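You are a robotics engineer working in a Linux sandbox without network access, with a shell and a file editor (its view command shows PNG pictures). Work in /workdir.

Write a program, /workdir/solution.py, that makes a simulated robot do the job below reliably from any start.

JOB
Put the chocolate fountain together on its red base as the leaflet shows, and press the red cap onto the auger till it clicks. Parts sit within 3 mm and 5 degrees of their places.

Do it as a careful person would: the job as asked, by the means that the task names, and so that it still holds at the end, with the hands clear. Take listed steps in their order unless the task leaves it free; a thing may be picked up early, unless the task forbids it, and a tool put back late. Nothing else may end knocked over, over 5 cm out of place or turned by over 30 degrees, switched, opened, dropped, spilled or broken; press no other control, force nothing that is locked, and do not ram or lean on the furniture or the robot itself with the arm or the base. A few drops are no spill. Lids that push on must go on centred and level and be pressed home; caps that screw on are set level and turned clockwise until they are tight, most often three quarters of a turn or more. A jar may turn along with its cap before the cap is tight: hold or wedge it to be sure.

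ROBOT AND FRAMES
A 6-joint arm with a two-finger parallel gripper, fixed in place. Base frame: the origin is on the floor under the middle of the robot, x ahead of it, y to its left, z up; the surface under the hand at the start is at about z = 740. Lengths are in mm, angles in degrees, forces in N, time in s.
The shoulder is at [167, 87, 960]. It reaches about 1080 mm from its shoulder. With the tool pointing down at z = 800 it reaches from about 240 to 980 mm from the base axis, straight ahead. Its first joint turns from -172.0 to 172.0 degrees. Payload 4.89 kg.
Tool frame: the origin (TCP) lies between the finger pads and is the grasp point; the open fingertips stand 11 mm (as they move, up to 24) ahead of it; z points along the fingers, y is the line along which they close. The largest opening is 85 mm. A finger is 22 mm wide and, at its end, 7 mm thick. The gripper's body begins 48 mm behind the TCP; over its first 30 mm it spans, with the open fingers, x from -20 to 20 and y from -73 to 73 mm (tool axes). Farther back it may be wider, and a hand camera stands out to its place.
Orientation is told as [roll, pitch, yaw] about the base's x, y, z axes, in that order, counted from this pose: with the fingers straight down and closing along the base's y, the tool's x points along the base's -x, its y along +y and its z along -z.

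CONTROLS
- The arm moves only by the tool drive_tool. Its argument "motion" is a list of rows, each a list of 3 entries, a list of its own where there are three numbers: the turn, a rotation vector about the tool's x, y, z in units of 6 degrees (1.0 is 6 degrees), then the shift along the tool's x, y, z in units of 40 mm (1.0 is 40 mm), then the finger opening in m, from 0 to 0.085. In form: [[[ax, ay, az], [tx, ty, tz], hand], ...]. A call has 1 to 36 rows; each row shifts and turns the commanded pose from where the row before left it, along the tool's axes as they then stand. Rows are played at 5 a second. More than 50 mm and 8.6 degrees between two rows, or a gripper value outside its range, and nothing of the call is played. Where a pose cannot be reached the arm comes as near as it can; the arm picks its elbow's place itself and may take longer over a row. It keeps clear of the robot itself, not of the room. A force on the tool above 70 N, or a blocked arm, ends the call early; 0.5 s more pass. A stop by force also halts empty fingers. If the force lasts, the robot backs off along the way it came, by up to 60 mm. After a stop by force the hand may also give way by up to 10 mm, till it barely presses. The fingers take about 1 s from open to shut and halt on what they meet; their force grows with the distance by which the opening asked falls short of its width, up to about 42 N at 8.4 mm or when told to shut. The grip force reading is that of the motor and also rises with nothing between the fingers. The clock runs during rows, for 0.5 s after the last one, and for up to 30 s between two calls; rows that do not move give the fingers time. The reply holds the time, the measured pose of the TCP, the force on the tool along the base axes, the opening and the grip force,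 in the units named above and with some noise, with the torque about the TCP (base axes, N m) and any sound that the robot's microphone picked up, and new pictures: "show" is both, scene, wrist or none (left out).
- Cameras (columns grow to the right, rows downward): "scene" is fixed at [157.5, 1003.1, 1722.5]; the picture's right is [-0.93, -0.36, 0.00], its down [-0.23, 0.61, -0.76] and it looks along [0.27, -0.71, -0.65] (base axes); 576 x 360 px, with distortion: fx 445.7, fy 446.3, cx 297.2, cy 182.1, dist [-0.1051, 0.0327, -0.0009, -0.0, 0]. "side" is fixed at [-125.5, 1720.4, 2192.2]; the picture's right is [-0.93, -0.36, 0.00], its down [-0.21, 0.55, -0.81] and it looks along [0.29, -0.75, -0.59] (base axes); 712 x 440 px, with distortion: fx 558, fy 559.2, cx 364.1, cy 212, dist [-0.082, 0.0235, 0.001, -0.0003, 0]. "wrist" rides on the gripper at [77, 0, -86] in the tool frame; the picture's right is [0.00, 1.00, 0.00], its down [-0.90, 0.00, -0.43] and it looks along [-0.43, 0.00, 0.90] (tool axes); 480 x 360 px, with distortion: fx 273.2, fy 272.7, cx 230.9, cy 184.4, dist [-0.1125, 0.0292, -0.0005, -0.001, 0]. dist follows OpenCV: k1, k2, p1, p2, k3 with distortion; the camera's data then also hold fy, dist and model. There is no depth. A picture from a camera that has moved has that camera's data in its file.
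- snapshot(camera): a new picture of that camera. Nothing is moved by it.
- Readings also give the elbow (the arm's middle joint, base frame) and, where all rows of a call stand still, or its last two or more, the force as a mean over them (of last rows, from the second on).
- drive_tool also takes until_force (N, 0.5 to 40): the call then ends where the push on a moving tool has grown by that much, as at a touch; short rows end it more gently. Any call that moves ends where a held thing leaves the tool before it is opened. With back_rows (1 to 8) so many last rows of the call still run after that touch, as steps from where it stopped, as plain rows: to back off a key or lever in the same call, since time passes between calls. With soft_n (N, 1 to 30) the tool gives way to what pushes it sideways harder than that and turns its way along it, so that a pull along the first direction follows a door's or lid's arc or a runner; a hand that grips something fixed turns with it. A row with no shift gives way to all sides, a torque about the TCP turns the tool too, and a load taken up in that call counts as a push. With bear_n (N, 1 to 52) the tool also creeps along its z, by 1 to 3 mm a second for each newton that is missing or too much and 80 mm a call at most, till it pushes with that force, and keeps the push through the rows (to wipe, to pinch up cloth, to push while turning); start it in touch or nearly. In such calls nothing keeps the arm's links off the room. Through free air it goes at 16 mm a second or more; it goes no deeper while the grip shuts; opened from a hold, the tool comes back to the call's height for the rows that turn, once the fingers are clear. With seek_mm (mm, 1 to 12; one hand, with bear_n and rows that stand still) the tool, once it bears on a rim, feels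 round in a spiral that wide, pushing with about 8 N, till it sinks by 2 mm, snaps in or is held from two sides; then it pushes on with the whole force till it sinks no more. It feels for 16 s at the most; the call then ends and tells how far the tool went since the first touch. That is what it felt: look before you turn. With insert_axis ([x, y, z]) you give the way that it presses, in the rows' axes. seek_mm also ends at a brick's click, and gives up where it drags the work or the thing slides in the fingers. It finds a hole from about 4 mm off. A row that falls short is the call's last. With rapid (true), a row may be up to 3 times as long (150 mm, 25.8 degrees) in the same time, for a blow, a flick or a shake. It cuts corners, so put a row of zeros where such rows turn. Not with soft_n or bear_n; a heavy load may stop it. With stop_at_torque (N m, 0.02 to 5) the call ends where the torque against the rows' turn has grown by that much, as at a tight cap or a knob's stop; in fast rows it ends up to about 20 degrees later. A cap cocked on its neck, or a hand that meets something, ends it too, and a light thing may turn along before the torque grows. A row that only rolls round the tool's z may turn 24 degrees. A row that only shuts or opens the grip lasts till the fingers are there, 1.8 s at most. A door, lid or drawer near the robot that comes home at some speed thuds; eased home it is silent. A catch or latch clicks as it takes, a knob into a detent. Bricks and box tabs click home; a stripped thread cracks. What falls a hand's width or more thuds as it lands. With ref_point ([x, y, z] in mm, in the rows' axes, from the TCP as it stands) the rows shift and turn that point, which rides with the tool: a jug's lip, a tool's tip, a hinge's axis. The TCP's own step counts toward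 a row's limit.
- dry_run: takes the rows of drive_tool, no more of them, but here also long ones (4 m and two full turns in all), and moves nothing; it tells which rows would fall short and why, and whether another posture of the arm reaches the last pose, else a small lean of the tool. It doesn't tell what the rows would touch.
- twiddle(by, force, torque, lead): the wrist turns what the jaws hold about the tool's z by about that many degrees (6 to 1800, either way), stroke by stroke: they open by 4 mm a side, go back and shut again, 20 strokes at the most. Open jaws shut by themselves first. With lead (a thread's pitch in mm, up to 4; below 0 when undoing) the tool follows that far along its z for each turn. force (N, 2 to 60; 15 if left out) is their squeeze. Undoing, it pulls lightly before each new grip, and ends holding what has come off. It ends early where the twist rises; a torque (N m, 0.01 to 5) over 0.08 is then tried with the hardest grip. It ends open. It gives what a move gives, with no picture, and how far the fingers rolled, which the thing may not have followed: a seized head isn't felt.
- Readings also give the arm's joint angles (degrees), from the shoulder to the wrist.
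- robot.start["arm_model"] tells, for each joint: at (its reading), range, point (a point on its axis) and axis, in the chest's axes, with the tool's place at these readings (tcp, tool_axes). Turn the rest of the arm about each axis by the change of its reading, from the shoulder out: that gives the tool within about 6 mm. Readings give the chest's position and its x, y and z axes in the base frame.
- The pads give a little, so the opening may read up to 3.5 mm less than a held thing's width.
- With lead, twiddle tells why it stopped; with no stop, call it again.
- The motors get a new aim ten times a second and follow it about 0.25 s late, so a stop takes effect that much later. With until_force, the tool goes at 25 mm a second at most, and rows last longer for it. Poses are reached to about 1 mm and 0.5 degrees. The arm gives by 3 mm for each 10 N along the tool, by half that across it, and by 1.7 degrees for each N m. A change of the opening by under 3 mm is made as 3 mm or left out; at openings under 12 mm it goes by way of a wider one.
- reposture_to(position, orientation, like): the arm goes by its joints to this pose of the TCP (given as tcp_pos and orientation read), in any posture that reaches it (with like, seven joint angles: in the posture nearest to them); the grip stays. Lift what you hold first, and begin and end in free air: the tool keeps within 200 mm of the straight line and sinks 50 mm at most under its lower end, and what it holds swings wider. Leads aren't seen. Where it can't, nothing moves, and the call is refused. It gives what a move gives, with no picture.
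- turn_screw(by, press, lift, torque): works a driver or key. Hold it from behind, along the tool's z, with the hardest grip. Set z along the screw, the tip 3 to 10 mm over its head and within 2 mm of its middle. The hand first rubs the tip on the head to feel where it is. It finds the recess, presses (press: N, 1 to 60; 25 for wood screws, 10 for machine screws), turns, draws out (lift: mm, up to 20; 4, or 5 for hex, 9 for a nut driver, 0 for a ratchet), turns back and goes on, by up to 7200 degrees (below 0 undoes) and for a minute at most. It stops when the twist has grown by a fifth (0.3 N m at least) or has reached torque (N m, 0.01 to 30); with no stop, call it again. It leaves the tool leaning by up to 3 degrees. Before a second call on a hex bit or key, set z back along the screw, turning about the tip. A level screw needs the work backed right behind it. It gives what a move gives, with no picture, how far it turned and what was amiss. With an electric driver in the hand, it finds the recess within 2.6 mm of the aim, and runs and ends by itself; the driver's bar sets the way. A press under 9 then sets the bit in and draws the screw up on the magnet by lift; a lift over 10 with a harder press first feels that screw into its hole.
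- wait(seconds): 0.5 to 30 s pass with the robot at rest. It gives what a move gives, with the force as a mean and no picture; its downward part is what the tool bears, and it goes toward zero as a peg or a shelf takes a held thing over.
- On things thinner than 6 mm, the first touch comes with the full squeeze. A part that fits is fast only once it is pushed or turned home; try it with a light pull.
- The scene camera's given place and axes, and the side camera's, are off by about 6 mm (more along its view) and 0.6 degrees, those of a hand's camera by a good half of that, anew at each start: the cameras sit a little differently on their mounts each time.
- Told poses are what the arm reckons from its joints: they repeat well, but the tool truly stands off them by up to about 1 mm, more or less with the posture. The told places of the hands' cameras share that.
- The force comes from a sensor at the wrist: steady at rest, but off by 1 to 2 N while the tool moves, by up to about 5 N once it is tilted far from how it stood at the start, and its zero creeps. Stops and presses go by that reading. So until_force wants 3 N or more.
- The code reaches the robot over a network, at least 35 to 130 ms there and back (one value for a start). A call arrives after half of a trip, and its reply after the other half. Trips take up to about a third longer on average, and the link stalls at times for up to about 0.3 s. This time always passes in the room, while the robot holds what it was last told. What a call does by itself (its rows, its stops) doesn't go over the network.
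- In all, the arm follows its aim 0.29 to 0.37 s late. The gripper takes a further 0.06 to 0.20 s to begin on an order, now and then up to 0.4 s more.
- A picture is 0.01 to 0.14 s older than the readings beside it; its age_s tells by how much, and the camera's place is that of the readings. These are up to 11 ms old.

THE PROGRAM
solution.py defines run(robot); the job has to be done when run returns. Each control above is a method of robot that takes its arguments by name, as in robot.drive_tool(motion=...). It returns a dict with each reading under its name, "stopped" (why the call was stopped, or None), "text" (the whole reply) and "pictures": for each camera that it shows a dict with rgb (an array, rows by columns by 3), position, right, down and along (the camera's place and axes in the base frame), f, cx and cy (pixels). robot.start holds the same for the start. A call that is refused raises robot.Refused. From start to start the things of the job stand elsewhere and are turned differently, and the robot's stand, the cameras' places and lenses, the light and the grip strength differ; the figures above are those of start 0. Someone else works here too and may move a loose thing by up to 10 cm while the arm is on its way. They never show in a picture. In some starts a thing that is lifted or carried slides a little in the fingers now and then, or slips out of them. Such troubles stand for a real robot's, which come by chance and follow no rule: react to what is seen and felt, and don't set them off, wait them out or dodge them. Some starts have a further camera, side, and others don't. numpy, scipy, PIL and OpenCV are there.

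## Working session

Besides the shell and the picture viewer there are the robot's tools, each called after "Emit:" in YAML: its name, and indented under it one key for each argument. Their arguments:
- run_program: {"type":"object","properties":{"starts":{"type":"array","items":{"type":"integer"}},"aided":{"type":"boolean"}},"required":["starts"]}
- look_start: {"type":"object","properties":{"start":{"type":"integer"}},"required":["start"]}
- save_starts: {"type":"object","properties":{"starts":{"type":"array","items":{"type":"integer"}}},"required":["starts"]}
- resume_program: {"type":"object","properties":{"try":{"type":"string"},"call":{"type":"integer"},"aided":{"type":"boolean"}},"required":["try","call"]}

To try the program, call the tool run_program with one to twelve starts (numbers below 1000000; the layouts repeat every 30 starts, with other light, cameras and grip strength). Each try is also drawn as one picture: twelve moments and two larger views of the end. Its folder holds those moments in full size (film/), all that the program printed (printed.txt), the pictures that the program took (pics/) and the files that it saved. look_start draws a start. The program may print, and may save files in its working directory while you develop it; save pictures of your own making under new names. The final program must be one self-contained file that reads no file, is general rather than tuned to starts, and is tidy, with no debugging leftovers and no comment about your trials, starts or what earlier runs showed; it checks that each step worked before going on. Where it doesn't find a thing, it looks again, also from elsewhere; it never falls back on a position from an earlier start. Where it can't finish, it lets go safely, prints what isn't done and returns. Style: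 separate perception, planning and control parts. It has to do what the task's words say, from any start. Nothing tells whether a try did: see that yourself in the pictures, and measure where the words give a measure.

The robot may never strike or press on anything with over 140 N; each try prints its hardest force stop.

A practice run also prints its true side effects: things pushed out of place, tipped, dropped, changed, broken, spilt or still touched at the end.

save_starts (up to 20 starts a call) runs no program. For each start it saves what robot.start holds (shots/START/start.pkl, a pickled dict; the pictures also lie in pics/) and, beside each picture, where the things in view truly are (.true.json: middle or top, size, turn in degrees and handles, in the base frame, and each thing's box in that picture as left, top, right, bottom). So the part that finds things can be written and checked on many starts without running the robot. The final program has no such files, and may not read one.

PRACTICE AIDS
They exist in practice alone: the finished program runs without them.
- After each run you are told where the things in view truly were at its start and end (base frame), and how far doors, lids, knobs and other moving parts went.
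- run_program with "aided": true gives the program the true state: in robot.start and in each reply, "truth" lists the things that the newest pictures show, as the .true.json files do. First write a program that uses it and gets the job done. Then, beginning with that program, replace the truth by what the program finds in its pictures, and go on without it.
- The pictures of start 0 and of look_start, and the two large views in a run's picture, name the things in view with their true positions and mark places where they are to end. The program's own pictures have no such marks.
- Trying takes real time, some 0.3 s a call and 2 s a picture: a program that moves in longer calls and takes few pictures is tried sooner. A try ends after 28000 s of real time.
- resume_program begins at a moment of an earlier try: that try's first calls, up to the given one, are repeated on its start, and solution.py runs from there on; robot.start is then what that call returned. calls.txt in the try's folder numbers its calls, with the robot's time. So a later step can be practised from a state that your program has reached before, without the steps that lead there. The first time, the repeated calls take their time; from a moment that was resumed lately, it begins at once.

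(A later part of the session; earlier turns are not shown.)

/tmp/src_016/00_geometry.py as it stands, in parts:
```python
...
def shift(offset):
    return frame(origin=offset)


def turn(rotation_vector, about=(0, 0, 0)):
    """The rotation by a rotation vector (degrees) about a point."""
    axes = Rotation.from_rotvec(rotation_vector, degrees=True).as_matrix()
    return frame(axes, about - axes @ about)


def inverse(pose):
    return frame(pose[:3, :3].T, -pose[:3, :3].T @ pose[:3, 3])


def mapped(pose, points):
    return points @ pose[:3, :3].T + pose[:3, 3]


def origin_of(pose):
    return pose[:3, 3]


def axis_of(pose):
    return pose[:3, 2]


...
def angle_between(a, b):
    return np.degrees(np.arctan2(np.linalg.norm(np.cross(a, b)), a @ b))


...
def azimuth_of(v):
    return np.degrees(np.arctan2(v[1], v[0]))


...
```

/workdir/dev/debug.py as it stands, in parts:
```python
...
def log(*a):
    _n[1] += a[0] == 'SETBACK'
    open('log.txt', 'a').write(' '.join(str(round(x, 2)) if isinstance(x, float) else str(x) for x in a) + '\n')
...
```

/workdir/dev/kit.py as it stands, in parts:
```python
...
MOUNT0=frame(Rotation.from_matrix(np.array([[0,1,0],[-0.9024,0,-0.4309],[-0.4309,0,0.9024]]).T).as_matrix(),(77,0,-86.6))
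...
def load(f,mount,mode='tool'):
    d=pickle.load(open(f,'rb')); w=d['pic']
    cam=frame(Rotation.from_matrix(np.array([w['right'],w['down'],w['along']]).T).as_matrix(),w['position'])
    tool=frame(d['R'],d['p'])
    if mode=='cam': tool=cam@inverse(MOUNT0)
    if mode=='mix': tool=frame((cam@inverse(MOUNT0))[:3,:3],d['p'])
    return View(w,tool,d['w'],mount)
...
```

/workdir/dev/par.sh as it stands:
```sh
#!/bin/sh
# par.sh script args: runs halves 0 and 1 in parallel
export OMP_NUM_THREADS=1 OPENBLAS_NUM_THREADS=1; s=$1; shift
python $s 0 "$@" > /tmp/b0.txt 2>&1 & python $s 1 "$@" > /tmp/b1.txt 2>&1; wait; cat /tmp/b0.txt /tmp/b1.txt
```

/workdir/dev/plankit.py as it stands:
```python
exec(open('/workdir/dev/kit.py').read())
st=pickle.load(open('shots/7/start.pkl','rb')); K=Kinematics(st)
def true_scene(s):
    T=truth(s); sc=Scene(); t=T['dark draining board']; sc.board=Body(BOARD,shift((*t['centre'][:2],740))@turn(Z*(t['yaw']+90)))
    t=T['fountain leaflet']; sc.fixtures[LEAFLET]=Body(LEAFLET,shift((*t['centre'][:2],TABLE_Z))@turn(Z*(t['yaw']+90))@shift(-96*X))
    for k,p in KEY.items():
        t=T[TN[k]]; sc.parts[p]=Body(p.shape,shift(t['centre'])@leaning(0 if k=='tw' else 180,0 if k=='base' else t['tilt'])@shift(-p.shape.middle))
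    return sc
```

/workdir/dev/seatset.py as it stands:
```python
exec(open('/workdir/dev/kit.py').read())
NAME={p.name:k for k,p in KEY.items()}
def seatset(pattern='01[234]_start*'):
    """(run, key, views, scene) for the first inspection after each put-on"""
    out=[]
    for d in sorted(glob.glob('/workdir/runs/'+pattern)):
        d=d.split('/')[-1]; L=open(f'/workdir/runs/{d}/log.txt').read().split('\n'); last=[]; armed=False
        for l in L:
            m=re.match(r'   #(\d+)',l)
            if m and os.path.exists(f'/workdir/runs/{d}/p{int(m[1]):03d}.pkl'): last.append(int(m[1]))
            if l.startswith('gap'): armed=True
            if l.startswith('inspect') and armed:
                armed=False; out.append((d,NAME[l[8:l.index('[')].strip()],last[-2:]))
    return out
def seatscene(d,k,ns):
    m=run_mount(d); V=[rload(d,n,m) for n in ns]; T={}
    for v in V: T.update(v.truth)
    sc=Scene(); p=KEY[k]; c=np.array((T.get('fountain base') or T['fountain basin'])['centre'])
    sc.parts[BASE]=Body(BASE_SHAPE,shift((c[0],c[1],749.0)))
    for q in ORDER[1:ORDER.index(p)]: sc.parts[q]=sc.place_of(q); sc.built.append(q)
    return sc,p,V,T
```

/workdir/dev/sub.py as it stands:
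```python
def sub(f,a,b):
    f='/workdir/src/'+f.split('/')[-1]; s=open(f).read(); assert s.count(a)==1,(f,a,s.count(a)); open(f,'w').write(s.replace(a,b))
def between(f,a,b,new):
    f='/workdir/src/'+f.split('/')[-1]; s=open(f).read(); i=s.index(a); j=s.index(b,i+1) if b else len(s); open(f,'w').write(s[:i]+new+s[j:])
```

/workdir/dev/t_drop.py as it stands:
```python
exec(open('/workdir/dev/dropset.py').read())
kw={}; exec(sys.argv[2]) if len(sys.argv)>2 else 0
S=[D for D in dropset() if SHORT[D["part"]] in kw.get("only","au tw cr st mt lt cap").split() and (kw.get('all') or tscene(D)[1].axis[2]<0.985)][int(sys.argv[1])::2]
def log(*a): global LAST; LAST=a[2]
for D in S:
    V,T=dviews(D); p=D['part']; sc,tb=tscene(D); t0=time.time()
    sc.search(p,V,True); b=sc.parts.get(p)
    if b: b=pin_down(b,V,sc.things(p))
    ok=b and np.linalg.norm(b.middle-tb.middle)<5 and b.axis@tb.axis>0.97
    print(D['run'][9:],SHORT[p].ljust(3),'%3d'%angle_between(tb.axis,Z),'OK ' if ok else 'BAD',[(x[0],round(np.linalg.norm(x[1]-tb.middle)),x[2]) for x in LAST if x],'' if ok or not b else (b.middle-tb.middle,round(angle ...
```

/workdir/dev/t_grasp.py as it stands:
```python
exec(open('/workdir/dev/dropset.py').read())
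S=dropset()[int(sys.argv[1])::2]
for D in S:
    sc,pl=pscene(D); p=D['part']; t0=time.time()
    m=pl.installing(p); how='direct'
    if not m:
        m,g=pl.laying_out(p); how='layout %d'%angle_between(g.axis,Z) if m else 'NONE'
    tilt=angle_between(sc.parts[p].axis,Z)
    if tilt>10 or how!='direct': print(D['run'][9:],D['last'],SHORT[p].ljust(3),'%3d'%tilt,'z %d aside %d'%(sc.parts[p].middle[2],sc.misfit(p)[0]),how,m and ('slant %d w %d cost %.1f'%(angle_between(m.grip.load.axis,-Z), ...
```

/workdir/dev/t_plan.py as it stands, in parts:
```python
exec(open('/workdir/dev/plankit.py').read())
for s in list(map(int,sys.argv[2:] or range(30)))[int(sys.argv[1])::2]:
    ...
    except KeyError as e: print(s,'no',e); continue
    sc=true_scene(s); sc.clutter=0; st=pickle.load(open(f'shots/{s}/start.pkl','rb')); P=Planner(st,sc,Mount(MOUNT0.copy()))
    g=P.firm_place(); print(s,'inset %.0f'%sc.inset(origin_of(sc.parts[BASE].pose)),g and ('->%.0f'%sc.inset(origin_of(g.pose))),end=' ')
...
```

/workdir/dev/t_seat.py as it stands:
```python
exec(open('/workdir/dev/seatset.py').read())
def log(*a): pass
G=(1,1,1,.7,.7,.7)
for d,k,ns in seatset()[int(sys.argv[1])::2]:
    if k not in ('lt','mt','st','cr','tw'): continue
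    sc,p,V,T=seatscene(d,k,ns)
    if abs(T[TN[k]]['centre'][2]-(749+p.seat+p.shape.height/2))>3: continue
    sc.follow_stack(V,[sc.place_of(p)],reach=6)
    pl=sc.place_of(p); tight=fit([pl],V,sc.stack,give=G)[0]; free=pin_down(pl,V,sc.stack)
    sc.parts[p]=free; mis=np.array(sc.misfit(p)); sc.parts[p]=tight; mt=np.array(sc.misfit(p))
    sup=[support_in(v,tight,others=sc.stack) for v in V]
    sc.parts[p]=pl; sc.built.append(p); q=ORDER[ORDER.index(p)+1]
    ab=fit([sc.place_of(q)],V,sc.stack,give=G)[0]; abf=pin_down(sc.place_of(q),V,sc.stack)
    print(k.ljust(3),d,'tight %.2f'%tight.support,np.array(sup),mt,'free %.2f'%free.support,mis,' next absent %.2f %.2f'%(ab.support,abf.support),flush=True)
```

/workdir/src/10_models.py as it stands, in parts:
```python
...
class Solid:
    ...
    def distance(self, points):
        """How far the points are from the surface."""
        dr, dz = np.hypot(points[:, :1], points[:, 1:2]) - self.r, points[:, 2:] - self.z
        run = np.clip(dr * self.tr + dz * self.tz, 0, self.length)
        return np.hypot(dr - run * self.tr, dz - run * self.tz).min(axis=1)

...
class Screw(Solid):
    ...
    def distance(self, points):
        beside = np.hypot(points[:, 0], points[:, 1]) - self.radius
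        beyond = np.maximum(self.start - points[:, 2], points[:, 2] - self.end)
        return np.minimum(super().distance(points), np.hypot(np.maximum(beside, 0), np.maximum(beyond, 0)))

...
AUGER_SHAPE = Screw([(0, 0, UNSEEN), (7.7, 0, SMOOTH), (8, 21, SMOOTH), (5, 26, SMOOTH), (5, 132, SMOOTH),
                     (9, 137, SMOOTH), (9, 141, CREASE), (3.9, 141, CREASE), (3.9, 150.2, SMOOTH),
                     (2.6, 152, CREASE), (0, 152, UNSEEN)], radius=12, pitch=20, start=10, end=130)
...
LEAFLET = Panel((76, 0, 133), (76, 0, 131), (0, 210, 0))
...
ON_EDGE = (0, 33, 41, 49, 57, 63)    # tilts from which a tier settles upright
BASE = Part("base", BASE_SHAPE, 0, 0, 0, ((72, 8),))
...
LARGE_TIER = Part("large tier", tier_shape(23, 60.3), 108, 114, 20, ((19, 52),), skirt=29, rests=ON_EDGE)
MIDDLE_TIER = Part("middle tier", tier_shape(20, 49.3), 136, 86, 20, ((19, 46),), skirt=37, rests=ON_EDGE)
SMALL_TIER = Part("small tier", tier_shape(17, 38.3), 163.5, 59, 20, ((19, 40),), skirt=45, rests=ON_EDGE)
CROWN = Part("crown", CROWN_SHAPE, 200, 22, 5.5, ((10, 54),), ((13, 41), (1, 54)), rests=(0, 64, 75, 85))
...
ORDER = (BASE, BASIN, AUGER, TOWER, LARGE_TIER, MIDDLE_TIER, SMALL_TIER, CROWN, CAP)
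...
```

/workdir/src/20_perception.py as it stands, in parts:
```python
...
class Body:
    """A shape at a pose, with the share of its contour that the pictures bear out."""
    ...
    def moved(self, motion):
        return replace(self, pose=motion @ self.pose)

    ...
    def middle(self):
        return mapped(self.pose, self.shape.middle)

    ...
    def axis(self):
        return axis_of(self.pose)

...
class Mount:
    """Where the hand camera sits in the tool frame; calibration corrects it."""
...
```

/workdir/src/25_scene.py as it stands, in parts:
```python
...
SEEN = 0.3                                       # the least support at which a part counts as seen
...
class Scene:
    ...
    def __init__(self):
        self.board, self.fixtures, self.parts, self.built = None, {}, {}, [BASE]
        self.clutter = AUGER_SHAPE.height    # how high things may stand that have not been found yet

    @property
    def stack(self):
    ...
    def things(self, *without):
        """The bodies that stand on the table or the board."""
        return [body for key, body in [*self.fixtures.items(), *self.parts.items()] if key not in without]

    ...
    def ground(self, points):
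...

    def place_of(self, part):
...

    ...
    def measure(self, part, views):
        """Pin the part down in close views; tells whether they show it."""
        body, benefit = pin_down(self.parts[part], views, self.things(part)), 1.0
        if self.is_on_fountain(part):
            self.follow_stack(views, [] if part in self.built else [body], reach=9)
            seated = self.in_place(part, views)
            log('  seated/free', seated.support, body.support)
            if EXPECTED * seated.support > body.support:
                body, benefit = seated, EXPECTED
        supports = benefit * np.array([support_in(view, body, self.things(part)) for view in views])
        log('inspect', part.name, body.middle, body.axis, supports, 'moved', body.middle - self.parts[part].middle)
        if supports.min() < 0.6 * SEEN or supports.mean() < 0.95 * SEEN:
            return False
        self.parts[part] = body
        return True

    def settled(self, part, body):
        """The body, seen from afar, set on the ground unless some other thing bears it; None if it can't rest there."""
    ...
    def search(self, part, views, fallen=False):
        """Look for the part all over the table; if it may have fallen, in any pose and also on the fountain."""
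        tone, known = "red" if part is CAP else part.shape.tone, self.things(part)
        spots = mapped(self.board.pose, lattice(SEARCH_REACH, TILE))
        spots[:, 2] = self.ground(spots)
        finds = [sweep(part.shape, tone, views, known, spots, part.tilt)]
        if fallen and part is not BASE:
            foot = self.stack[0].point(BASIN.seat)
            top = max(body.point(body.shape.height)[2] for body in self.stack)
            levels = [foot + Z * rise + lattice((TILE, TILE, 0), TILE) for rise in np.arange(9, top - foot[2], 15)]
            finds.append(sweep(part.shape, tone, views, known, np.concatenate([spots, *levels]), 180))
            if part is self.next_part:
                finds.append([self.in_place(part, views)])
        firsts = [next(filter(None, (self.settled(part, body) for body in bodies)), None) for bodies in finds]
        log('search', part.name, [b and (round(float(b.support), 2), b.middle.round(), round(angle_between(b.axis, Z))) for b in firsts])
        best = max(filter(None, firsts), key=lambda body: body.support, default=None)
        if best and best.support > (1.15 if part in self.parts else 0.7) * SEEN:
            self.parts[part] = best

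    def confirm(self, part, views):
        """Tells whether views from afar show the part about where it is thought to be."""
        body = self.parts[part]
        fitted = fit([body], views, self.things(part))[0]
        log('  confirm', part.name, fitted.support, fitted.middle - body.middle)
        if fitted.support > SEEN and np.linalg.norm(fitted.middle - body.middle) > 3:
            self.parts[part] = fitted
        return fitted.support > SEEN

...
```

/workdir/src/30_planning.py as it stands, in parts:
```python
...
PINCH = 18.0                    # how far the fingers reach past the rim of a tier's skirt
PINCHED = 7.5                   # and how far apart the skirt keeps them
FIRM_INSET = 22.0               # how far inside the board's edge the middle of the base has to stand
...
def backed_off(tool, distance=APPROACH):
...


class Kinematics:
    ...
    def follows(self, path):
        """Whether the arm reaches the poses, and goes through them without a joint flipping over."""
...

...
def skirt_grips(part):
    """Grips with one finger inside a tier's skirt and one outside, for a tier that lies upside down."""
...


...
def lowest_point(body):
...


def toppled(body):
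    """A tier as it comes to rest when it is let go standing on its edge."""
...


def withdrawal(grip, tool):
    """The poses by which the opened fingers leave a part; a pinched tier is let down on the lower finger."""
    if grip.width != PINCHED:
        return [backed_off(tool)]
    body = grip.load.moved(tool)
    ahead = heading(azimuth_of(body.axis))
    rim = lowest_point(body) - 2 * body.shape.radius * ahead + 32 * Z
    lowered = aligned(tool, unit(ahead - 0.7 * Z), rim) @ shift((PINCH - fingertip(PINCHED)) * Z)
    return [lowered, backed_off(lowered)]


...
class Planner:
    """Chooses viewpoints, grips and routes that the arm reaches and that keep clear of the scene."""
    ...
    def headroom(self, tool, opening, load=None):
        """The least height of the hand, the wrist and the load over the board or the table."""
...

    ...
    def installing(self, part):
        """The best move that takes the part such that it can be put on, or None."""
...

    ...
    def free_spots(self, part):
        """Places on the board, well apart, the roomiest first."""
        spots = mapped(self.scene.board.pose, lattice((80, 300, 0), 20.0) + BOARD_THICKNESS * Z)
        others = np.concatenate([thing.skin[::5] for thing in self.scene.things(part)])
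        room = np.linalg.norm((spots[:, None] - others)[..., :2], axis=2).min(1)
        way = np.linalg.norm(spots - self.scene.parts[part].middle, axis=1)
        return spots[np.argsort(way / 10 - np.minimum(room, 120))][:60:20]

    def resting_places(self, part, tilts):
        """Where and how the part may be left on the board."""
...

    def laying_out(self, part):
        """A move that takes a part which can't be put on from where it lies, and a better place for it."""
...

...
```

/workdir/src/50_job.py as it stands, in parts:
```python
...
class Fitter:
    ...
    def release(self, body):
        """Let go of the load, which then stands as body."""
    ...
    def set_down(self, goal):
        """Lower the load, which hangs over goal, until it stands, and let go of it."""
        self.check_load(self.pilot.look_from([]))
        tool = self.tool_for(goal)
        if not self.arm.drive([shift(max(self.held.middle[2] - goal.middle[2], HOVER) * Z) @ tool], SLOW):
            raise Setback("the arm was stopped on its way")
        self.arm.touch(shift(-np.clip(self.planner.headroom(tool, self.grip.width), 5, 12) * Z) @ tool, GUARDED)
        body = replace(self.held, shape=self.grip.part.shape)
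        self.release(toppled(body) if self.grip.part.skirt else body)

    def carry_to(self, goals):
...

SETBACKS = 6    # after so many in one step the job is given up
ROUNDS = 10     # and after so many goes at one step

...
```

```bash
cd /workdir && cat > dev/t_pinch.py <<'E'
exec(open('/workdir/dev/plankit.py').read())
s=7
for p in (SMALL_TIER,MIDDLE_TIER,LARGE_TIER):
    sc=true_scene(s); sc.clutter=0; st=pickle.load(open(f'shots/{s}/start.pkl','rb')); P=Planner(st,sc,Mount(MOUNT0.copy()))
    for q in ORDER[1:ORDER.index(p)]: sc.parts[q]=sc.place_of(q)
    for tilt in (20,33,41,49,57,63,70,80):
        out=[]
        for goal in list(P.resting_places(p,[tilt]))[:8]:
            best=(-99,)
            for grip in skirt_grips(p):
                square = shift(origin_of(goal.pose)) @ turn(azimuth_of(goal.axis) * Z) @ turn(angle_between(goal.axis, Z) * Y)
                for spin in range(0,360,15):
                    tool = square @ turn(spin * Z) @ inverse(grip.load.pose)
                    if tool[2,2]>0.1: continue
                    w=withdrawal(grip,tool)
                    f1=P.kinematics.follows([shift(40*Z)@tool,tool]); f2=P.kinematics.follows([shift(40*Z)@tool,tool,w[-1]])
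                    h=P.headroom(tool,grip.width+8)
                    best=max(best,(f1*100+f2*100+min(h,50),int(f1),int(f2),round(h),spin,round(angle_between(axis_of(tool),-Z))))
            out.append(best[1:])
        print(p.name,tilt,out)
E
python dev/t_pinch.py
```

```text
small tier 20 [(), (), (), (), (), (), (), ()]
small tier 33 [(), (), (), (), (), (), (), ()]
small tier 41 [(), (0, 0, -25, 105, 95), (1, 1, -20, 90, 94), (0, 0, -20, 90, 94), (0, 0, -20, 90, 94), (0, 0, -20, 90, 94), (0, 0, -29, 90, 94), ()]
small tier 49 [(0, 0, -78, 90, 86), (1, 0, -25, 135, 95), (1, 1, 21, 90, 86), (0, 0, 20, 90, 86), (0, 0, 21, 90, 86), (0, 0, 21, 90, 86), (1, 0, 8, 75, 87), (1, 1, -92, 75, 87)]
small tier 57 [(0, 0, -34, 90, 78), (1, 0, 10, 135, 88), (1, 1, 32, 90, 78), (1, 0, 20, 60, 83), (0, 0, 32, 90, 78), (1, 1, 27, 105, 79), (1, 1, 27, 75, 79), (1, 1, -32, 90, 78)]
small tier 63 [(1, 1, -24, 120, 77), (1, 0, 28, 120, 77), (1, 1, 41, 90, 72), (1, 0, 35, 75, 73), (0, 0, 41, 90, 72), (1, 1, 41, 90, 72), (1, 1, 41, 90, 72), (1, 1, 3, 75, 73)]
small tier 70 [(1, 1, 35, 90, 65), (1, 1, 50, 90, 65), (1, 1, 50, 90, 65), (1, 0, 50, 90, 65), (0, 0, 50, 90, 65), (1, 0, 50, 90, 65), (1, 1, 50, 90, 65), (1, 1, 44, 75, 66)]
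small tier 80 [(1, 1, 53, 90, 55), (1, 1, 53, 90, 55), (1, 1, 53, 90, 55), (1, 0, 53, 90, 55), (1, 0, 53, 90, 55), (1, 0, 53, 90, 55), (1, 1, 53, 90, 55), (1, 1, 53, 90, 55)]
middle tier 20 [(), (), (), (), (), (), (), ()]
middle tier 33 [(), (0, 0, -17, 90, 94), (1, 1, -17, 90, 94), (0, 0, -17, 90, 94), (0, 0, -17, 90, 94), (0, 0, -17, 90, 94), (0, 0, -26, 90, 94), ()]
middle tier 41 [(0, 0, -71, 90, 86), (1, 0, 7, 120, 90), (1, 1, 27, 90, 86), (1, 1, -19, 45, 95), (0, 0, 27, 90, 86), (1, 1, -2, 120, 90), (1, 0, 14, 75, 87), (1, 1, -76, 75, 87)]
middle tier 49 [(0, 0, -20, 150, 95), (1, 0, 30, 120, 83), (1, 1, 43, 90, 78), (1, 1, 37, 75, 79), (0, 0, 43, 90, 78), (1, 1, 43, 90, 78), (1, 1, 37, 75, 79), (1, 1, -22, 90, 78)]
middle tier 57 [(1, 1, 4, 120, 75), (1, 1, 61, 90, 70), (1, 1, 57, 90, 70), (1, 0, 57, 90, 70), (0, 0, 57, 90, 70), (1, 1, 57, 90, 70), (1, 1, 57, 90, 70), (1, 1, 32, 75, 71)]
middle tier 63 [(1, 1, 56, 90, 64), (1, 1, 66, 90, 64), (1, 1, 66, 90, 64), (1, 0, 66, 90, 64), (0, 0, 66, 90, 64), (1, 1, 66, 90, 64), (1, 1, 66, 90, 64), (1, 1, 63, 90, 64)]
middle tier 70 [(1, 0, 70, 90, 57), (1, 1, 70, 90, 57), (1, 1, 70, 90, 57), (1, 0, 70, 90, 57), (1, 0, 70, 90, 57), (1, 1, 70, 90, 57), (1, 1, 70, 90, 57), (1, 1, 70, 90, 57)]
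middle tier 80 [(1, 0, 74, 90, 47), (1, 1, 74, 90, 47), (1, 1, 74, 90, 47), (1, 0, 74, 90, 47), (1, 0, 74, 90, 47), (1, 0, 74, 90, 47), (1, 1, 74, 90, 47), (1, 1, 74, 90, 47)]
large tier 20 [(), (), (), (), (), (), (), ()]
large tier 33 [(0, 0, -70, 90, 86), (1, 0, 10, 120, 90), (1, 1, 30, 90, 86), (0, 0, 28, 90, 86), (0, 0, 28, 90, 86), (0, 0, 28, 90, 86), (1, 0, 16, 75, 87), (0, 0, -23, 45, 94)]
large tier 41 [(0, 0, -13, 150, 95), (1, 0, 35, 120, 82), (1, 1, 54, 90, 78), (1, 0, 42, 60, 82), (0, 0, 47, 90, 78), (1, 0, 42, 105, 79), (1, 1, 42, 75, 79), (1, 1, -16, 75, 79)]
large tier 49 [(1, 1, 27, 105, 71), (1, 1, 65, 90, 70), (1, 1, 69, 90, 70), (1, 0, 64, 75, 71), (0, 0, 65, 90, 70), (1, 0, 65, 90, 70), (1, 1, 65, 90, 70), (1, 1, 43, 75, 71)]
large tier 57 [(1, 1, 79, 90, 62), (1, 1, 79, 90, 62), (1, 1, 79, 90, 62), (1, 0, 79, 90, 62), (0, 0, 79, 90, 62), (1, 0, 79, 90, 62), (1, 1, 79, 90, 62), (1, 1, 79, 90, 62)]
large tier 63 [(1, 1, 85, 90, 56), (1, 1, 85, 90, 56), (1, 1, 85, 90, 56), (1, 0, 85, 90, 56), (0, 0, 85, 90, 56), (1, 0, 85, 90, 56), (1, 1, 85, 90, 56), (1, 1, 85, 90, 56)]
large tier 70 [(1, 1, 90, 90, 49), (1, 1, 90, 90, 49), (1, 1, 90, 90, 49), (1, 0, 90, 90, 49), (1, 0, 90, 90, 49), (1, 0, 90, 90, 49), (1, 1, 90, 90, 49), (1, 1, 90, 90, 49)]
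large tier 80 [(1, 0, 95, 90, 39), (1, 1, 95, 90, 39), (1, 1, 95, 90, 39), (1, 0, 95, 90, 39), (1, 0, 95, 90, 39), (1, 0, 95, 90, 39), (1, 1, 95, 90, 39), (1, 1, 95, 90, 39)]
```

```bash
cd /workdir && grep -v '^   #' runs/017_start355/log.txt | grep -v MOUNT | grep -v '^  ' | cut -c1-260 | tail -45
```

```text
FLIP small tier 126.05 130
pre-grasp 0.53 [ 0.01 -0.55 -0.35] slant [-0.91  0.   -0.42] 1.23
load [0. 0. 0.] 0.0
search small tier [(0.12, array([977.,  39., 763.]), 13), (0.51, array([ 841., -128.,  774.]), 126)]
inspect small tier [ 841.98 -127.59  775.15] [-0.09 -0.79 -0.6 ] [0.67 0.54] moved [ 0.69 -0.07  1.29]
FLIP small tier 127.11 130
pre-grasp 0.54 [-0.01 -0.07  0.16] slant [-0.91  0.   -0.42] 1.23
load [-1.81  0.    0.86] 0.0
search small tier [(0.18, array([800., -73., 769.]), 8), (0.56, array([798., -68., 774.]), 126)]
inspect small tier [799.45 -67.72 775.27] [ 0.03 -0.81 -0.59] [0.75 0.53] moved [1.07 0.24 1.17]
NOW small tier 125.87 {'name': 'small tier', 'centre': [799.0, -68.0, 774.0], 'size': [76.0, 76.0, 30.0], 'yaw': -20.0, 'tilt': 126, 'foot_top_z': [723.0, 826.0]}
inspect crown [894.89  22.08 761.9 ] [-0.01  0.01  1.  ] [0.72 0.64] moved [ 1.05 -0.04  0.97]
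FLIP crown 0.64 110
pre-grasp 0.43 [-0.02  0.04 -0.16] slant [-0.71  0.   -0.71] 0.73
load [-0.22  0.   -0.45] 0.0
search crown [(0.57, array([852., -85., 760.]), 0), (0.57, array([852., -85., 760.]), 0)]
inspect crown [852.95 -85.12 762.06] [-0.  0.  1.] [0.64 0.72] moved [1.03 0.22 1.92]
FLIP crown 0.25 110
pre-grasp 0.5 [-0.02 -0.01 -0.06] slant [-0.57  0.   -0.82] 6.03
load [-0.29  0.   -0.41] 0.0
search crown [(0.56, array([ 852., -125.,  760.]), 1), (0.56, array([ 852., -125.,  760.]), 1)]
inspect crown [ 859.23 -132.81  768.51] [-0.13 -0.08  0.99] [0.01 0.03] moved [ 7.54 -7.46  8.23]
SETBACK the crown is not where it was
search crown [(0.54, array([ 808., -186.,  760.]), 0), (0.54, array([ 808., -186.,  760.]), 0)]
inspect crown [ 808.76 -185.98  761.35] [-0.    0.01  1.  ] [0.58 0.68] moved [1.15 0.2  1.34]
FLIP crown 0.6 120
pre-grasp 0.54 [-0.03  0.05  0.03] slant [-0.71  0.   -0.71] 1.57
load [-0.35  0.   -0.35] 0.0
search crown [(0.13, array([979.,  39., 757.]), 20), (0.5, array([ 840., -192.,  763.]), 173)]
inspect crown [ 840.8  -191.59  762.67] [-0.02 -0.02 -1.  ] [0.39 0.38] moved [ 0.83  0.07 -0.66]
inspect crown [ 840.66 -191.55  763.19] [ 0.12 -0.08 -0.99] [0.42 0.4 ] moved [-0.14  0.05  0.53]
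NOW crown 171.64 {'name': 'fountain crown', 'centre': [840.0, -192.0, 760.0], 'size': [54.0, 54.0, 22.0], 'yaw': 91.0, 'tilt': 180, 'foot_top_z': [749.0, 771.0]}
LAY OUT [ 842.84 -169.66  771.46] 72.0
pre-grasp 0.18 [-0.05 -0.04 -0.09] slant [ 0.71 -0.    0.71] 1.24
SETBACK the crown has moved
search crown [(0.12, array([979.,  42., 757.]), 20), (0.47, array([ 840., -194.,  762.]), 176)]
inspect crown [ 840.96 -191.45  763.21] [ 0.17  0.01 -0.99] [0.39 0.43] moved [0.6  2.07 1.22]
NOW crown 170.08 {'name': 'fountain crown', 'centre': [840.0, -192.0, 760.0], 'size': [54.0, 54.0, 22.0], 'yaw': 91.0, 'tilt': 180, 'foot_top_z': [749.0, 771.0]}
LAY OUT [ 842.84 -169.66  771.46] 72.0
pre-grasp 0.26 [-0.07  0.06  0.36] slant [ 0.71 -0.    0.71] 1.54
TAKEN 41.1
PREDICT [ 843.21 -169.21  771.09]
inspect crown [ 844.72 -167.53  773.19] [0.26 0.86 0.45] [0.42 0.62] moved [1.5  1.68 2.1 ]
NOW crown 63.32 {'name': 'fountain crown', 'centre': [844.0, -167.0, 772.0], 'size': [54.0, 54.0, 22.0], 'yaw': 6.0, 'tilt': 64, 'foot_top_z': [733.0, 811.0]}
cpu 265.88
```

```bash
cd /workdir && cat > /tmp/e.py <<'E'
exec(open('/workdir/dev/sub.py').read())
sub('30_planning.py','PINCHED = 7.5 ','PINCHED = 8.0 ')
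sub('30_planning.py','''    if grip.width != PINCHED:
        return [backed_off(tool)]
    body = grip.load.moved(tool)
''','''    body = grip.load.moved(tool)
    if grip.width != PINCHED or body.axis[2] < 0:
        return [backed_off(tool)]
''')
sub('30_planning.py','''        return spots[np.argsort(way / 10 - np.minimum(room, 120))][:60:20]
''','''        chosen = []
        for spot in spots[np.argsort(way / 10 - np.minimum(room, 120))]:
            if all(np.linalg.norm(spot - other) > 70 for other in chosen):
                chosen.append(spot)
        return chosen[:4]
''')
sub('50_job.py','''        self.release(toppled(body) if self.grip.part.skirt else body)
''','''        if self.grip.part.skirt and body.axis[2] > 0:
            body = toppled(body)
        self.release(body.moved(shift((lowest_point(goal) - lowest_point(body)) * Z)))
''')
sub('10_models.py','''skirt=45, rests=ON_EDGE)''','''skirt=45, rests=(*ON_EDGE, 126))''')
E
python /tmp/e.py && cat > dev/t_up.py <<'E'
exec(open('/workdir/dev/plankit.py').read())
rng=np.random.default_rng(int(sys.argv[1]))
for s in (7,1,13,20,5,8)[int(sys.argv[1])::2]:
  for p in (SMALL_TIER,MIDDLE_TIER,LARGE_TIER,CROWN):
    try: sc=true_scene(s)
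    except KeyError: continue
    sc.clutter=0; st=pickle.load(open(f'shots/{s}/start.pkl','rb')); P=Planner(st,sc,Mount(MOUNT0.copy()))
    for q in ORDER[1:ORDER.index(p)]: sc.parts[q]=sc.place_of(q); sc.built.append(q)
    while True:
        xy=sc.parts[BASE].middle[:2]+rng.uniform(-220,220,2); g=float(sc.ground(np.array([*xy,0])))
        b=Body(p.shape,shift((*xy,g))@p.shape.flip)
        if min(t.shape.distance(mapped(inverse(t.pose),b.skin)).min() for t in sc.things(p,LEAFLET))>3 and np.linalg.norm(xy-sc.parts[BASE].middle[:2])>90 and mapped(inverse(sc.board.pose),b.middle)[0]<130: break
    sc.parts[p]=b; t0=time.time(); m=P.installing(p); t1=time.time()-t0; m,g=P.laying_out(p)
    print(s,p.name,xy,'d %.0f'%np.linalg.norm(xy-sc.parts[BASE].middle[:2]),m and ('tilt %.0f w %.0f cost %.1f'%(angle_between(g.axis,Z),m.grip.width,m.cost)),'%.0f+%.0fs'%(t1,time.time()-t0-t1),flush=True)
E
dev/par.sh dev/t_up.py
```

```text
7 small tier [719.26 -68.29] d 118 tilt 49 w 8 cost 1.0 0+2s
7 middle tier [ 457.03 -179.73] d 293 tilt 41 w 8 cost 0.9 0+1s
7 large tier [796.84 214.61] d 228 tilt 33 w 8 cost 1.0 0+1s
7 crown [705.92 133.98] d 111 tilt 64 w 41 cost 1.1 0+11s
13 small tier [676.19 299.43] d 192 tilt 49 w 8 cost 1.0 0+1s
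13 middle tier [758.05 -34.71] d 175 tilt 41 w 8 cost 1.2 0+1s
13 large tier [816.8  126.24] d 161 tilt 33 w 8 cost 1.3 0+1s
13 crown [568.87  73.98] d 94 tilt 64 w 41 cost 0.7 0+9s
5 small tier [505.46 107.68] d 265 tilt 49 w 8 cost 0.9 0+1s
5 middle tier [552.44 370.45] d 188 tilt 41 w 8 cost 0.9 0+1s
5 large tier [706.77 444.37] d 171 tilt 33 w 8 cost 0.9 0+1s
5 crown [665.31 444.72] d 178 tilt 64 w 41 cost 1.5 0+7s
1 small tier [638.2 257.2] d 198 tilt 49 w 8 cost 0.7 0+1s
1 middle tier [476.43 256.41] d 252 tilt 41 w 8 cost 1.0 0+1s
1 large tier [777.19  19.05] d 150 tilt 33 w 8 cost 1.5 0+1s
1 crown [ 654.82 -148.87] d 209 tilt 64 w 41 cost 0.5 0+7s
20 small tier [715.55 277.78] d 113 tilt 57 w 8 cost 1.0 0+2s
20 middle tier [529.08 387.91] d 147 tilt 49 w 8 cost 0.7 0+1s
20 large tier [442.98 218.37] d 167 tilt 33 w 8 cost 1.1 0+1s
20 crown [473.52 156.42] d 167 tilt 64 w 41 cost 0.4 0+7s
8 small tier [663.16 -52.62] d 147 tilt 49 w 8 cost 0.9 0+1s
8 middle tier [546.48 255.52] d 212 tilt 41 w 8 cost 0.7 0+1s
8 large tier [756.13 142.91] d 226 tilt 33 w 8 cost 1.3 0+1s
8 crown [571.14 -54.17] d 100 tilt 64 w 41 cost 0.7 0+12s
```

```bash
cd /workdir; time dev/par.sh dev/t_grasp.py | cut -c1-120; time dev/par.sh dev/t_seat.py | cut -c1-150 | awk 'NR%2==0' | head -40
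```

```text
198 55 tw   89 z 774 aside 171 direct slant 45 w 32 cost 1.0 2s
198 119 cr   21 z 766 aside 321 direct slant 0 w 54 cost 0.6 0s
200 75 lt   12 z 776 aside 185 direct slant 45 w 52 cost 1.0 3s
200 126 cr  179 z 761 aside 182 layout 63 slant 135 w 41 cost 0.7 7s
201 43 au   10 z 825 aside 95 direct slant 0 w 24 cost 0.8 0s
201 75 lt   17 z 776 aside 198 direct slant 45 w 52 cost 0.3 2s
201 139 cap  90 z 752 aside 256 direct slant 75 w 22 cost 4.0 1s
202 115 cr  179 z 760 aside 251 layout 63 slant 135 w 54 cost 2.7 10s
204 79 mt  179 z 755 aside 280 layout 40 slant 127 w 8 cost 0.8 1s
204 111 cr  179 z 760 aside 100 layout 63 slant 115 w 41 cost 0.6 15s
205 135 cap  73 z 831 aside 47 NONE None 9s
207 59 tw   89 z 774 aside 156 direct slant 75 w 32 cost 0.5 1s
208 99 st   28 z 779 aside 196 direct slant 0 w 40 cost 0.3 0s
209 126 cap  89 z 761 aside 241 direct slant 65 w 22 cost 0.9 1s
211 59 tw   72 z 791 aside 270 direct slant 75 w 38 cost 0.5 1s
211 91 mt  179 z 764 aside 316 layout 40 slant 127 w 8 cost 0.9 1s
216 115 st  126 z 774 aside 248 direct slant 90 w 40 cost 0.7 0s
216 151 cap  88 z 761 aside 279 direct slant 45 w 22 cost 0.7 1s
198 135 cap  89 z 760 aside 115 layout 89 slant 90 w 28 cost 1.1 2s
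200 59 tw   86 z 862 aside 43 direct slant 54 w 32 cost 0.9 1s
200 142 cap  89 z 751 aside 262 layout 90 slant 90 w 28 cost 0.8 2s
201 59 tw   48 z 803 aside 271 direct slant 45 w 38 cost 0.7 1s
201 123 cr   27 z 767 aside 150 direct slant 25 w 54 cost 0.6 1s
204 95 st  178 z 763 aside 299 layout 49 slant 135 w 8 cost 1.0 1s
205 55 tw   90 z 773 aside 259 direct slant 65 w 32 cost 0.6 1s
205 119 cr  179 z 760 aside 163 layout 63 slant 115 w 41 cost 1.0 8s
207 43 au   90 z 762 aside 89 direct slant 24 w 24 cost 3.1 1s
208 43 au   90 z 761 aside 142 direct slant 65 w 24 cost 0.8 1s
211 107 st  154 z 770 aside 249 layout 49 slant 135 w 8 cost 0.4 1s
216 67 tw   99 z 765 aside 313 layout 86 slant 115 w 50 cost 0.4 5s
tw  012_start11 tight 0.61 [0.64 0.59] [0.55 0.03 0.31] free 0.61 [0.56 0.03 0.32]  next absent 0.13 0.18
mt  012_start11 tight 0.45 [0.52 0.36] [0.57 0.29 0.32] free 0.45 [0.58 0.33 0.39]  next absent 0.13 0.25
lt  012_start12 tight 0.52 [0.57 0.57] [0.72 1.21 0.31] free 0.52 [0.74 1.34 0.34]  next absent 0.14 0.28
tw  012_start15 tight 0.63 [0.66 0.62] [ 0.81 -0.07  0.04] free 0.63 [ 0.82 -0.08  0.04]  next absent 0.17 0.19
lt  012_start15 tight 0.61 [0.6  0.63] [0.69 0.63 0.24] free 0.61 [0.7  0.7  0.29]  next absent 0.15 0.26
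tw  012_start2 tight 0.56 [0.57 0.6 ] [0.72 0.05 0.16] free 0.56 [0.72 0.05 0.17]  next absent 0.14 0.21
lt  012_start2 tight 0.60 [0.59 0.62] [0.58 0.83 0.07] free 0.60 [0.59 0.87 0.09]  next absent 0.17 0.23
lt  012_start22 tight 0.59 [0.6  0.61] [0.56 0.72 0.13] free 0.59 [0.58 0.76 0.17]  next absent 0.15 0.28
lt  012_start23 tight 0.51 [0.57 0.53] [1.03 1.11 0.56] free 0.51 [0.74 0.98 2.13]  next absent 0.14 0.24
lt  012_start7 tight 0.57 [0.58 0.63] [0.5  0.95 0.03] free 0.58 [0.52 1.03 0.01]  next absent 0.17 0.24
tw  012_start8 tight 0.54 [0.61 0.53] [0.76 0.2  0.05] free 0.54 [0.78 0.2  0.05]  next absent 0.13 0.22
tw  013_start0 tight 0.51 [0.64 0.58] [0.28 0.39 0.03] free 0.51 [0.31 0.46 0.04]  next absent 0.15 0.24
mt  013_start10 tight 0.31 [0.33 0.31] [0.08 0.75 0.26] free 0.32 [0.07 0.86 0.35]  next absent 0.12 0.19
mt  013_start11 tight 0.48 [0.52 0.41] [1.1  0.53 0.35] free 0.48 [1.13 0.59 0.43]  next absent 0.14 0.24
tw  013_start12 tight 0.60 [0.62 0.56] [0.66 0.37 0.15] free 0.60 [0.67 0.38 0.15]  next absent 0.12 0.23
cr  013_start12 tight 0.57 [0.54 0.58] [0.5  0.32 0.15] free 0.58 [0.5  0.33 0.22]  next absent 0.15 0.27
mt  013_start16 tight 0.23 [0.21 0.26] [0.97 0.27 0.2 ] free 0.39 [2.25 0.77 0.55]  next absent 0.10 0.20
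tw  013_start19 tight 0.58 [0.62 0.59] [0.83 0.1  0.17] free 0.58 [0.84 0.1  0.17]  next absent 0.13 0.18
cr  013_start19 tight 0.65 [0.65 0.63] [0.43 0.27 0.17] free 0.65 [0.43 0.27 0.34]  next absent 0.17 0.31
mt  013_start2 tight 0.47 [0.45 0.47] [0.36 0.37 0.06] free 0.46 [0.38 0.43 0.1 ]  next absent 0.14 0.22
tw  013_start22 tight 0.53 [0.58 0.58] [0.74 0.36 0.17] free 0.54 [0.75 0.39 0.17]  next absent 0.15 0.19
cr  013_start22 tight 0.59 [0.57 0.59] [1.19 0.24 0.26] free 0.59 [1.23 0.22 0.72]  next absent 0.14 0.31
mt  013_start23 tight 0.40 [0.4  0.38] [0.91 0.59 0.1 ] free 0.35 [1.86 0.61 1.89]  next absent 0.12 0.24
tw  013_start7 tight 0.59 [0.62 0.61] [1.24 0.02 0.2 ] free 0.59 [1.29 0.01 0.22]  next absent 0.10 0.18
cr  013_start7 tight 0.63 [0.67 0.59] [0.89 0.17 0.42] free 0.63 [0.92 0.15 0.82]  next absent 0.09 0.25
mt  013_start8 tight 0.54 [0.51 0.52] [0.68 0.34 0.09] free 0.54 [0.69 0.37 0.12]  next absent 0.16 0.25
tw  014_start202 tight 0.49 [0.58 0.66] [0.8  0.22 0.07] free 0.54 [ 1.37 -1.11  0.27]  next absent 0.11 0.20
tw  014_start209 tight 0.60 [0.61 0.63] [0.55 0.11 0.06] free 0.60 [0.56 0.11 0.05]  next absent 0.16 0.20
lt  012_start10 tight 0.46 [0.57 0.49] [0.75 1.15 0.97] free 0.46 [1.43 1.21 0.9 ]  next absent 0.15 0.21
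mt  012_start11 tight 0.47 [0.42 0.52] [1.06 0.38 0.21] free 0.47 [1.08 0.41 0.25]  next absent 0.14 0.24
lt  012_start12 tight 0.53 [0.59 0.54] [1.27 0.96 0.18] free 0.53 [1.33 1.01 0.28]  next absent 0.14 0.21
lt  012_start13 tight 0.43 [0.53 0.57] [0.46 1.18 0.37] free 0.43 [0.4  1.25 0.53]  next absent 0.13 0.24
lt  012_start15 tight 0.62 [0.64 0.65] [0.53 0.75 0.27] free 0.63 [0.53 0.8  0.31]  next absent 0.17 0.27
mt  012_start19 tight 0.44 [0.42 0.44] [0.77 0.69 0.18] free 0.44 [0.78 0.79 0.25]  next absent 0.13 0.23
lt  012_start2 tight 0.60 [0.59 0.62] [0.78 0.9  0.07] free 0.60 [0.79 0.94 0.05]  next absent 0.15 0.27
tw  012_start22 tight 0.57 [0.59 0.58] [0.56 0.45 0.16] free 0.57 [0.56 0.47 0.16]  next absent 0.15 0.18
tw  012_start23 tight 0.56 [0.56 0.54] [1.   0.01 0.25] free 0.56 [1.02 0.02 0.26]  next absent 0.12 0.18
tw  012_start7 tight 0.57 [0.6  0.62] [0.51 0.03 0.14] free 0.57 [0.52 0.04 0.15]  next absent 0.15 0.20
mt  012_start7 tight 0.47 [0.47 0.46] [0.07 0.54 0.1 ] free 0.47 [0.07 0.58 0.11]  next absent 0.15 0.21
lt  012_start8 tight 0.57 [0.6  0.57] [0.42 0.8  0.16] free 0.57 [0.42 0.84 0.2 ]  next absent 0.15 0.25
real	1m7.210s
user	1m50.658s
sys	0m0.294s

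real	0m42.474s
user	1m17.285s
sys	0m0.785s
```

```bash
cd /workdir && time dev/par.sh dev/t_survey.py | cut -c1-160; time dev/par.sh dev/t_drop.py | cut -c1-140
```

```text
 0 base 0.70 basin 0.71 lt 0.48 mt 0.53 st 0.52 cr 0.45 au 0.45 cap 0.34 tw 0.42 17s
 2 base 0.60 basin 0.80 lt 0.49 mt 0.59 st 0.54 cr 0.53 au 0.63 cap 0.53 tw 0.48 18s
 4 base 0.70 basin 0.70 lt 0.53 mt 0.48 st 0.46 cr 0.47 au 0.44 cap 0.34 tw 0.35 23s
 6 base 0.60 basin 0.67 lt 0.50 BAD(7,6) mt 0.48 st 0.44 cr 0.45 au 0.57 cap 0.51 tw 0.43 19s
 8 base 0.46 basin 0.61 lt 0.49 BAD(5,6) mt 0.49 st 0.45 cr 0.46 au 0.34 cap 0.41 tw 0.40 24s
10 base 0.59 basin 0.69 lt 0.43 mt 0.41 st 0.47 cr 0.42 au 0.47 cap 0.35 tw 0.34 19s
12 base 0.61 basin 0.60 lt 0.51 mt 0.47 st 0.46 cr 0.44 au 0.42 cap 0.38 tw 0.43 24s
14 base 0.68 basin 0.72 lt 0.52 mt 0.50 st 0.48 cr 0.43 au 0.37 cap 0.49 tw 0.36 23s
16 base 0.70 basin 0.67 lt 0.49 mt 0.45 st 0.44 cr 0.42 au 0.39 cap 0.42 tw 0.35 21s
18 base 0.56 basin 0.82 lt 0.49 mt 0.54 st 0.54 cr 0.50 au 0.56 cap 0.49 tw 0.52 21s
20 base 0.70 basin 0.72 lt 0.55 mt 0.50 st 0.53 cr 0.46 au 0.44 cap 0.36 tw 0.41 20s
22 base 0.52 basin 0.77 lt 0.53 mt 0.54 st 0.52 cr 0.52 au 0.55 cap 0.41 tw 0.49 23s
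24 base 0.49 basin 0.55 lt 0.44 mt 0.37 BAD(8,0) st 0.44 cr 0.40 au 0.38 cap 0.30 tw 0.29 21s
26 base 0.54 basin 0.53 lt 0.41 mt 0.38 st 0.42 cr 0.37 au 0.36 cap 0.26 tw 0.27 18s
28 base 0.52 basin 0.64 lt 0.47 mt 0.47 st 0.50 cr 0.49 au 0.54 cap 0.42 tw 0.41 19s
 1 base 0.60 basin 0.72 lt 0.48 mt 0.44 st 0.53 cr 0.48 au 0.42 cap 0.40 tw 0.37 17s
 3 base 0.64 basin 0.45 lt 0.38 BAD(6,0) mt 0.31 BAD(6,0) st 0.37 cr 0.31 au 0.32 cap 0.22 tw 0.23 18s
 5 base 0.69 basin 0.76 lt 0.55 mt 0.56 st 0.54 cr 0.52 au 0.50 cap 0.38 tw 0.46 22s
 7 base 0.58 basin 0.56 lt 0.42 BAD(5,0) mt 0.46 st 0.41 cr 0.43 au 0.41 cap 0.28 tw 0.37 20s
 9 base 0.68 basin 0.70 lt 0.52 mt 0.56 st 0.48 cr 0.49 au 0.40 cap 0.40 tw 0.43 25s
11 base 0.71 basin 0.71 lt 0.55 mt 0.56 st 0.51 cr 0.48 au 0.40 cap 0.26 tw 0.38 18s
13 base 0.56 basin 0.62 lt 0.46 mt 0.44 st 0.47 cr 0.47 au 0.42 cap 0.45 tw 0.34 23s
15 base 0.72 basin 0.80 lt 0.54 mt 0.61 st 0.55 cr 0.55 au 0.48 cap 0.59 tw 0.48 22s
17 base 0.63 basin 0.67 lt 0.48 mt 0.42 st 0.42 cr 0.40 au 0.33 cap 0.31 tw 0.35 21s
19 base 0.63 basin 0.74 lt 0.53 BAD(6,7) mt 0.54 st 0.49 cr 0.48 au 0.51 cap 0.47 tw 0.48 21s
21 base 0.58 basin 0.58 lt 0.42 mt 0.40 st 0.36 cr 0.36 au 0.41 cap 0.29 tw 0.29 20s
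23 base 0.69 basin 0.73 lt 0.52 mt 0.45 st 0.48 cr 0.45 au 0.49 cap 0.52 tw 0.41 23s
25 base 0.45 basin 0.66 lt 0.51 mt 0.53 st 0.45 cr 0.48 au 0.50 cap 0.38 tw 0.45 21s
27 base 0.51 basin 0.66 lt 0.47 mt 0.45 st 0.40 cr 0.41 au 0.48 cap 0.41 tw 0.36 19s
29 base 0.68 basin 0.77 lt 0.56 mt 0.51 st 0.53 cr 0.51 au 0.56 cap 0.52 tw 0.48 19s
198 tw   89 OK  [(0.14, 305, 47), (0.42, 1, 90), (0.09, 205, 0)]  20s
198 cap  89 OK  [(0.59, 1, 90), (0.58, 1, 91)]  9s
200 lt   12 OK  [(0.49, 2, 14), (0.49, 2, 14)]  14s
200 cap  89 OK  [(0.38, 0, 87), (0.38, 0, 87)]  10s
201 tw   48 OK  [(0.31, 2, 49), (0.31, 2, 49)]  17s
201 cr   27 OK  [(0.28, 1, 21), (0.4, 1, 28)]  8s
202 cr  179 OK  [(0.13, 157, 20), (0.55, 1, 178)]  9s
204 st  178 OK  [(0.15, 10, 14), (0.44, 2, 172)]  9s
205 tw   90 OK  [(0.15, 335, 39), (0.32, 0, 91), (0.09, 282, 1)]  20s
205 cap  73 OK  [(0.15, 264, 57), (0.44, 1, 73)]  9s
207 tw   89 OK  [(0.1, 161, 44), (0.34, 1, 90)]  17s
208 st   28 OK  [(0.35, 3, 23), (0.56, 0, 28)]  9s
211 tw   72 OK  [(0.17, 13, 64), (0.34, 2, 74)]  16s
211 st  154 OK  [(0.09, 330, 1), (0.49, 1, 154)]  8s
216 st  126 OK  [(0.0, 184, 12), (0.4, 1, 126)]  9s
198 cr   21 OK  [(0.57, 1, 21), (0.57, 1, 21)]  9s
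200 tw   86 OK  [(0.13, 295, 39), (0.39, 0, 86)]  19s
200 cr  179 OK  [(0.12, 144, 23), (0.59, 2, 180)]  8s
201 au   10 OK  [(0.25, 3, 11), (0.33, 0, 11), (0.03, 118, 0)]  34s
201 lt   17 OK  [(0.44, 1, 17), (0.44, 1, 17)]  13s
201 cap  90 BAD [(0.2, 7, 37), (0.24, 312, 52)] (array([-290.75,  -26.83,  106.5 ]), 58) 8s
204 mt  179 BAD [(0.11, 477, 24), (0.26, 344, 95)] (array([ 89.71, 327.51,  33.09]), 98) 13s
204 cr  179 OK  [(0.11, 213, 14), (0.45, 3, 176)]  8s
205 cr  179 OK  [(0.16, 164, 20), (0.59, 1, 180)]  8s
207 au   90 OK  [(0.12, 156, 10), (0.28, 2, 90), (0.06, 161, 0)]  35s
208 au   90 OK  [(0.13, 219, 19), (0.42, 1, 91), (0.05, 196, 0)]  35s
209 cap  89 BAD [(0.49, 2, 79), (0.49, 2, 79)] (array([-0.7 , -1.47, -0.32]), 168) 8s
211 mt  179 OK  [(0.13, 22, 9), (0.47, 1, 177)]  10s
216 tw   99 OK  [(0.13, 166, 43), (0.36, 2, 100), (0.06, 335, 0)]  16s
216 cap  88 OK  [(0.57, 2, 88), (0.57, 2, 88)]  7s
real	5m10.574s
user	9m52.483s
sys	0m0.831s

real	3m53.945s
user	6m43.600s
sys	0m10.017s
```

```bash
cd /workdir && cat > /tmp/e.py <<'E'
exec(open('/workdir/dev/sub.py').read())
sub('25_scene.py','''        self.clutter = AUGER_SHAPE.height    # how high things may stand that have not been found yet
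''','''        self.clutter = AUGER_SHAPE.height    # how high things may stand that have not been found yet
        self.missed = []                     # parts, and places where a close look did not show them
''')
sub('25_scene.py','''supports.mean() < 0.95 * SEEN:
            return False
''','''supports.mean() < 0.95 * SEEN:
            self.missed.append((part, self.parts[part].middle))
            return False
''')
between('25_scene.py','''        firsts = [next(filter''','''    def confirm(''','''
        def doubt(body):
            return sum(other is part and np.linalg.norm(body.middle - place) < 20 for other, place in self.missed) // 2

        least, firsts = (1.15 if part in self.parts else 0.7) * SEEN, []
        for bodies in finds:
            resting = filter(None, (self.settled(part, body) for body in bodies if body.support > least))
            firsts += sorted(resting, key=doubt)[:1]
        log('search', part.name, [b and (round(float(b.support), 2), b.middle.round(), round(angle_between(b.axis, Z))) for b in firsts])
        if firsts:
            self.parts[part] = max(firsts, key=lambda body: body.support - doubt(body))

''')
sub('50_job.py','''SETBACKS = 6    # after so many in one step the job is given up
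ROUNDS = 10     # and after''','''SETBACKS = 9    # after so many in one step the job is given up
ROUNDS = 14     # and after''')
E
cat dev/sub.py; python /tmp/e.py && sed -n '/def search/,/def confirm/p' src/25_scene.py && ./build.sh dev/debug.py && python dev/lint.py
```

```text
def sub(f,a,b):
    f='/workdir/src/'+f.split('/')[-1]; s=open(f).read(); assert s.count(a)==1,(f,a,s.count(a)); open(f,'w').write(s.replace(a,b))
def between(f,a,b,new):
    f='/workdir/src/'+f.split('/')[-1]; s=open(f).read(); i=s.index(a); j=s.index(b,i+1) if b else len(s); open(f,'w').write(s[:i]+new+s[j:])
    def search(self, part, views, fallen=False):
        """Look for the part all over the table; if it may have fallen, in any pose and also on the fountain."""
        tone, known = "red" if part is CAP else part.shape.tone, self.things(part)
        spots = mapped(self.board.pose, lattice(SEARCH_REACH, TILE))
        spots[:, 2] = self.ground(spots)
        finds = [sweep(part.shape, tone, views, known, spots, part.tilt)]
        if fallen and part is not BASE:
            foot = self.stack[0].point(BASIN.seat)
            top = max(body.point(body.shape.height)[2] for body in self.stack)
            levels = [foot + Z * rise + lattice((TILE, TILE, 0), TILE) for rise in np.arange(9, top - foot[2], 15)]
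            finds.append(sweep(part.shape, tone, views, known, np.concatenate([spots, *levels]), 180))
            if part is self.next_part:
                finds.append([self.in_place(part, views)])

        def doubt(body):
            return sum(other is part and np.linalg.norm(body.middle - place) < 20 for other, place in self.missed) // 2

        least, firsts = (1.15 if part in self.parts else 0.7) * SEEN, []
        for bodies in finds:
            resting = filter(None, (self.settled(part, body) for body in bodies if body.support > least))
            firsts += sorted(resting, key=doubt)[:1]
        log('search', part.name, [b and (round(float(b.support), 2), b.middle.round(), round(angle_between(b.axis, Z))) for b in firsts])
        if firsts:
            self.parts[part] = max(firsts, key=lambda body: body.support - doubt(body))

    def confirm(self, part, views):
missing attrs set()
unused set()
long lines [1855, 1861]
```

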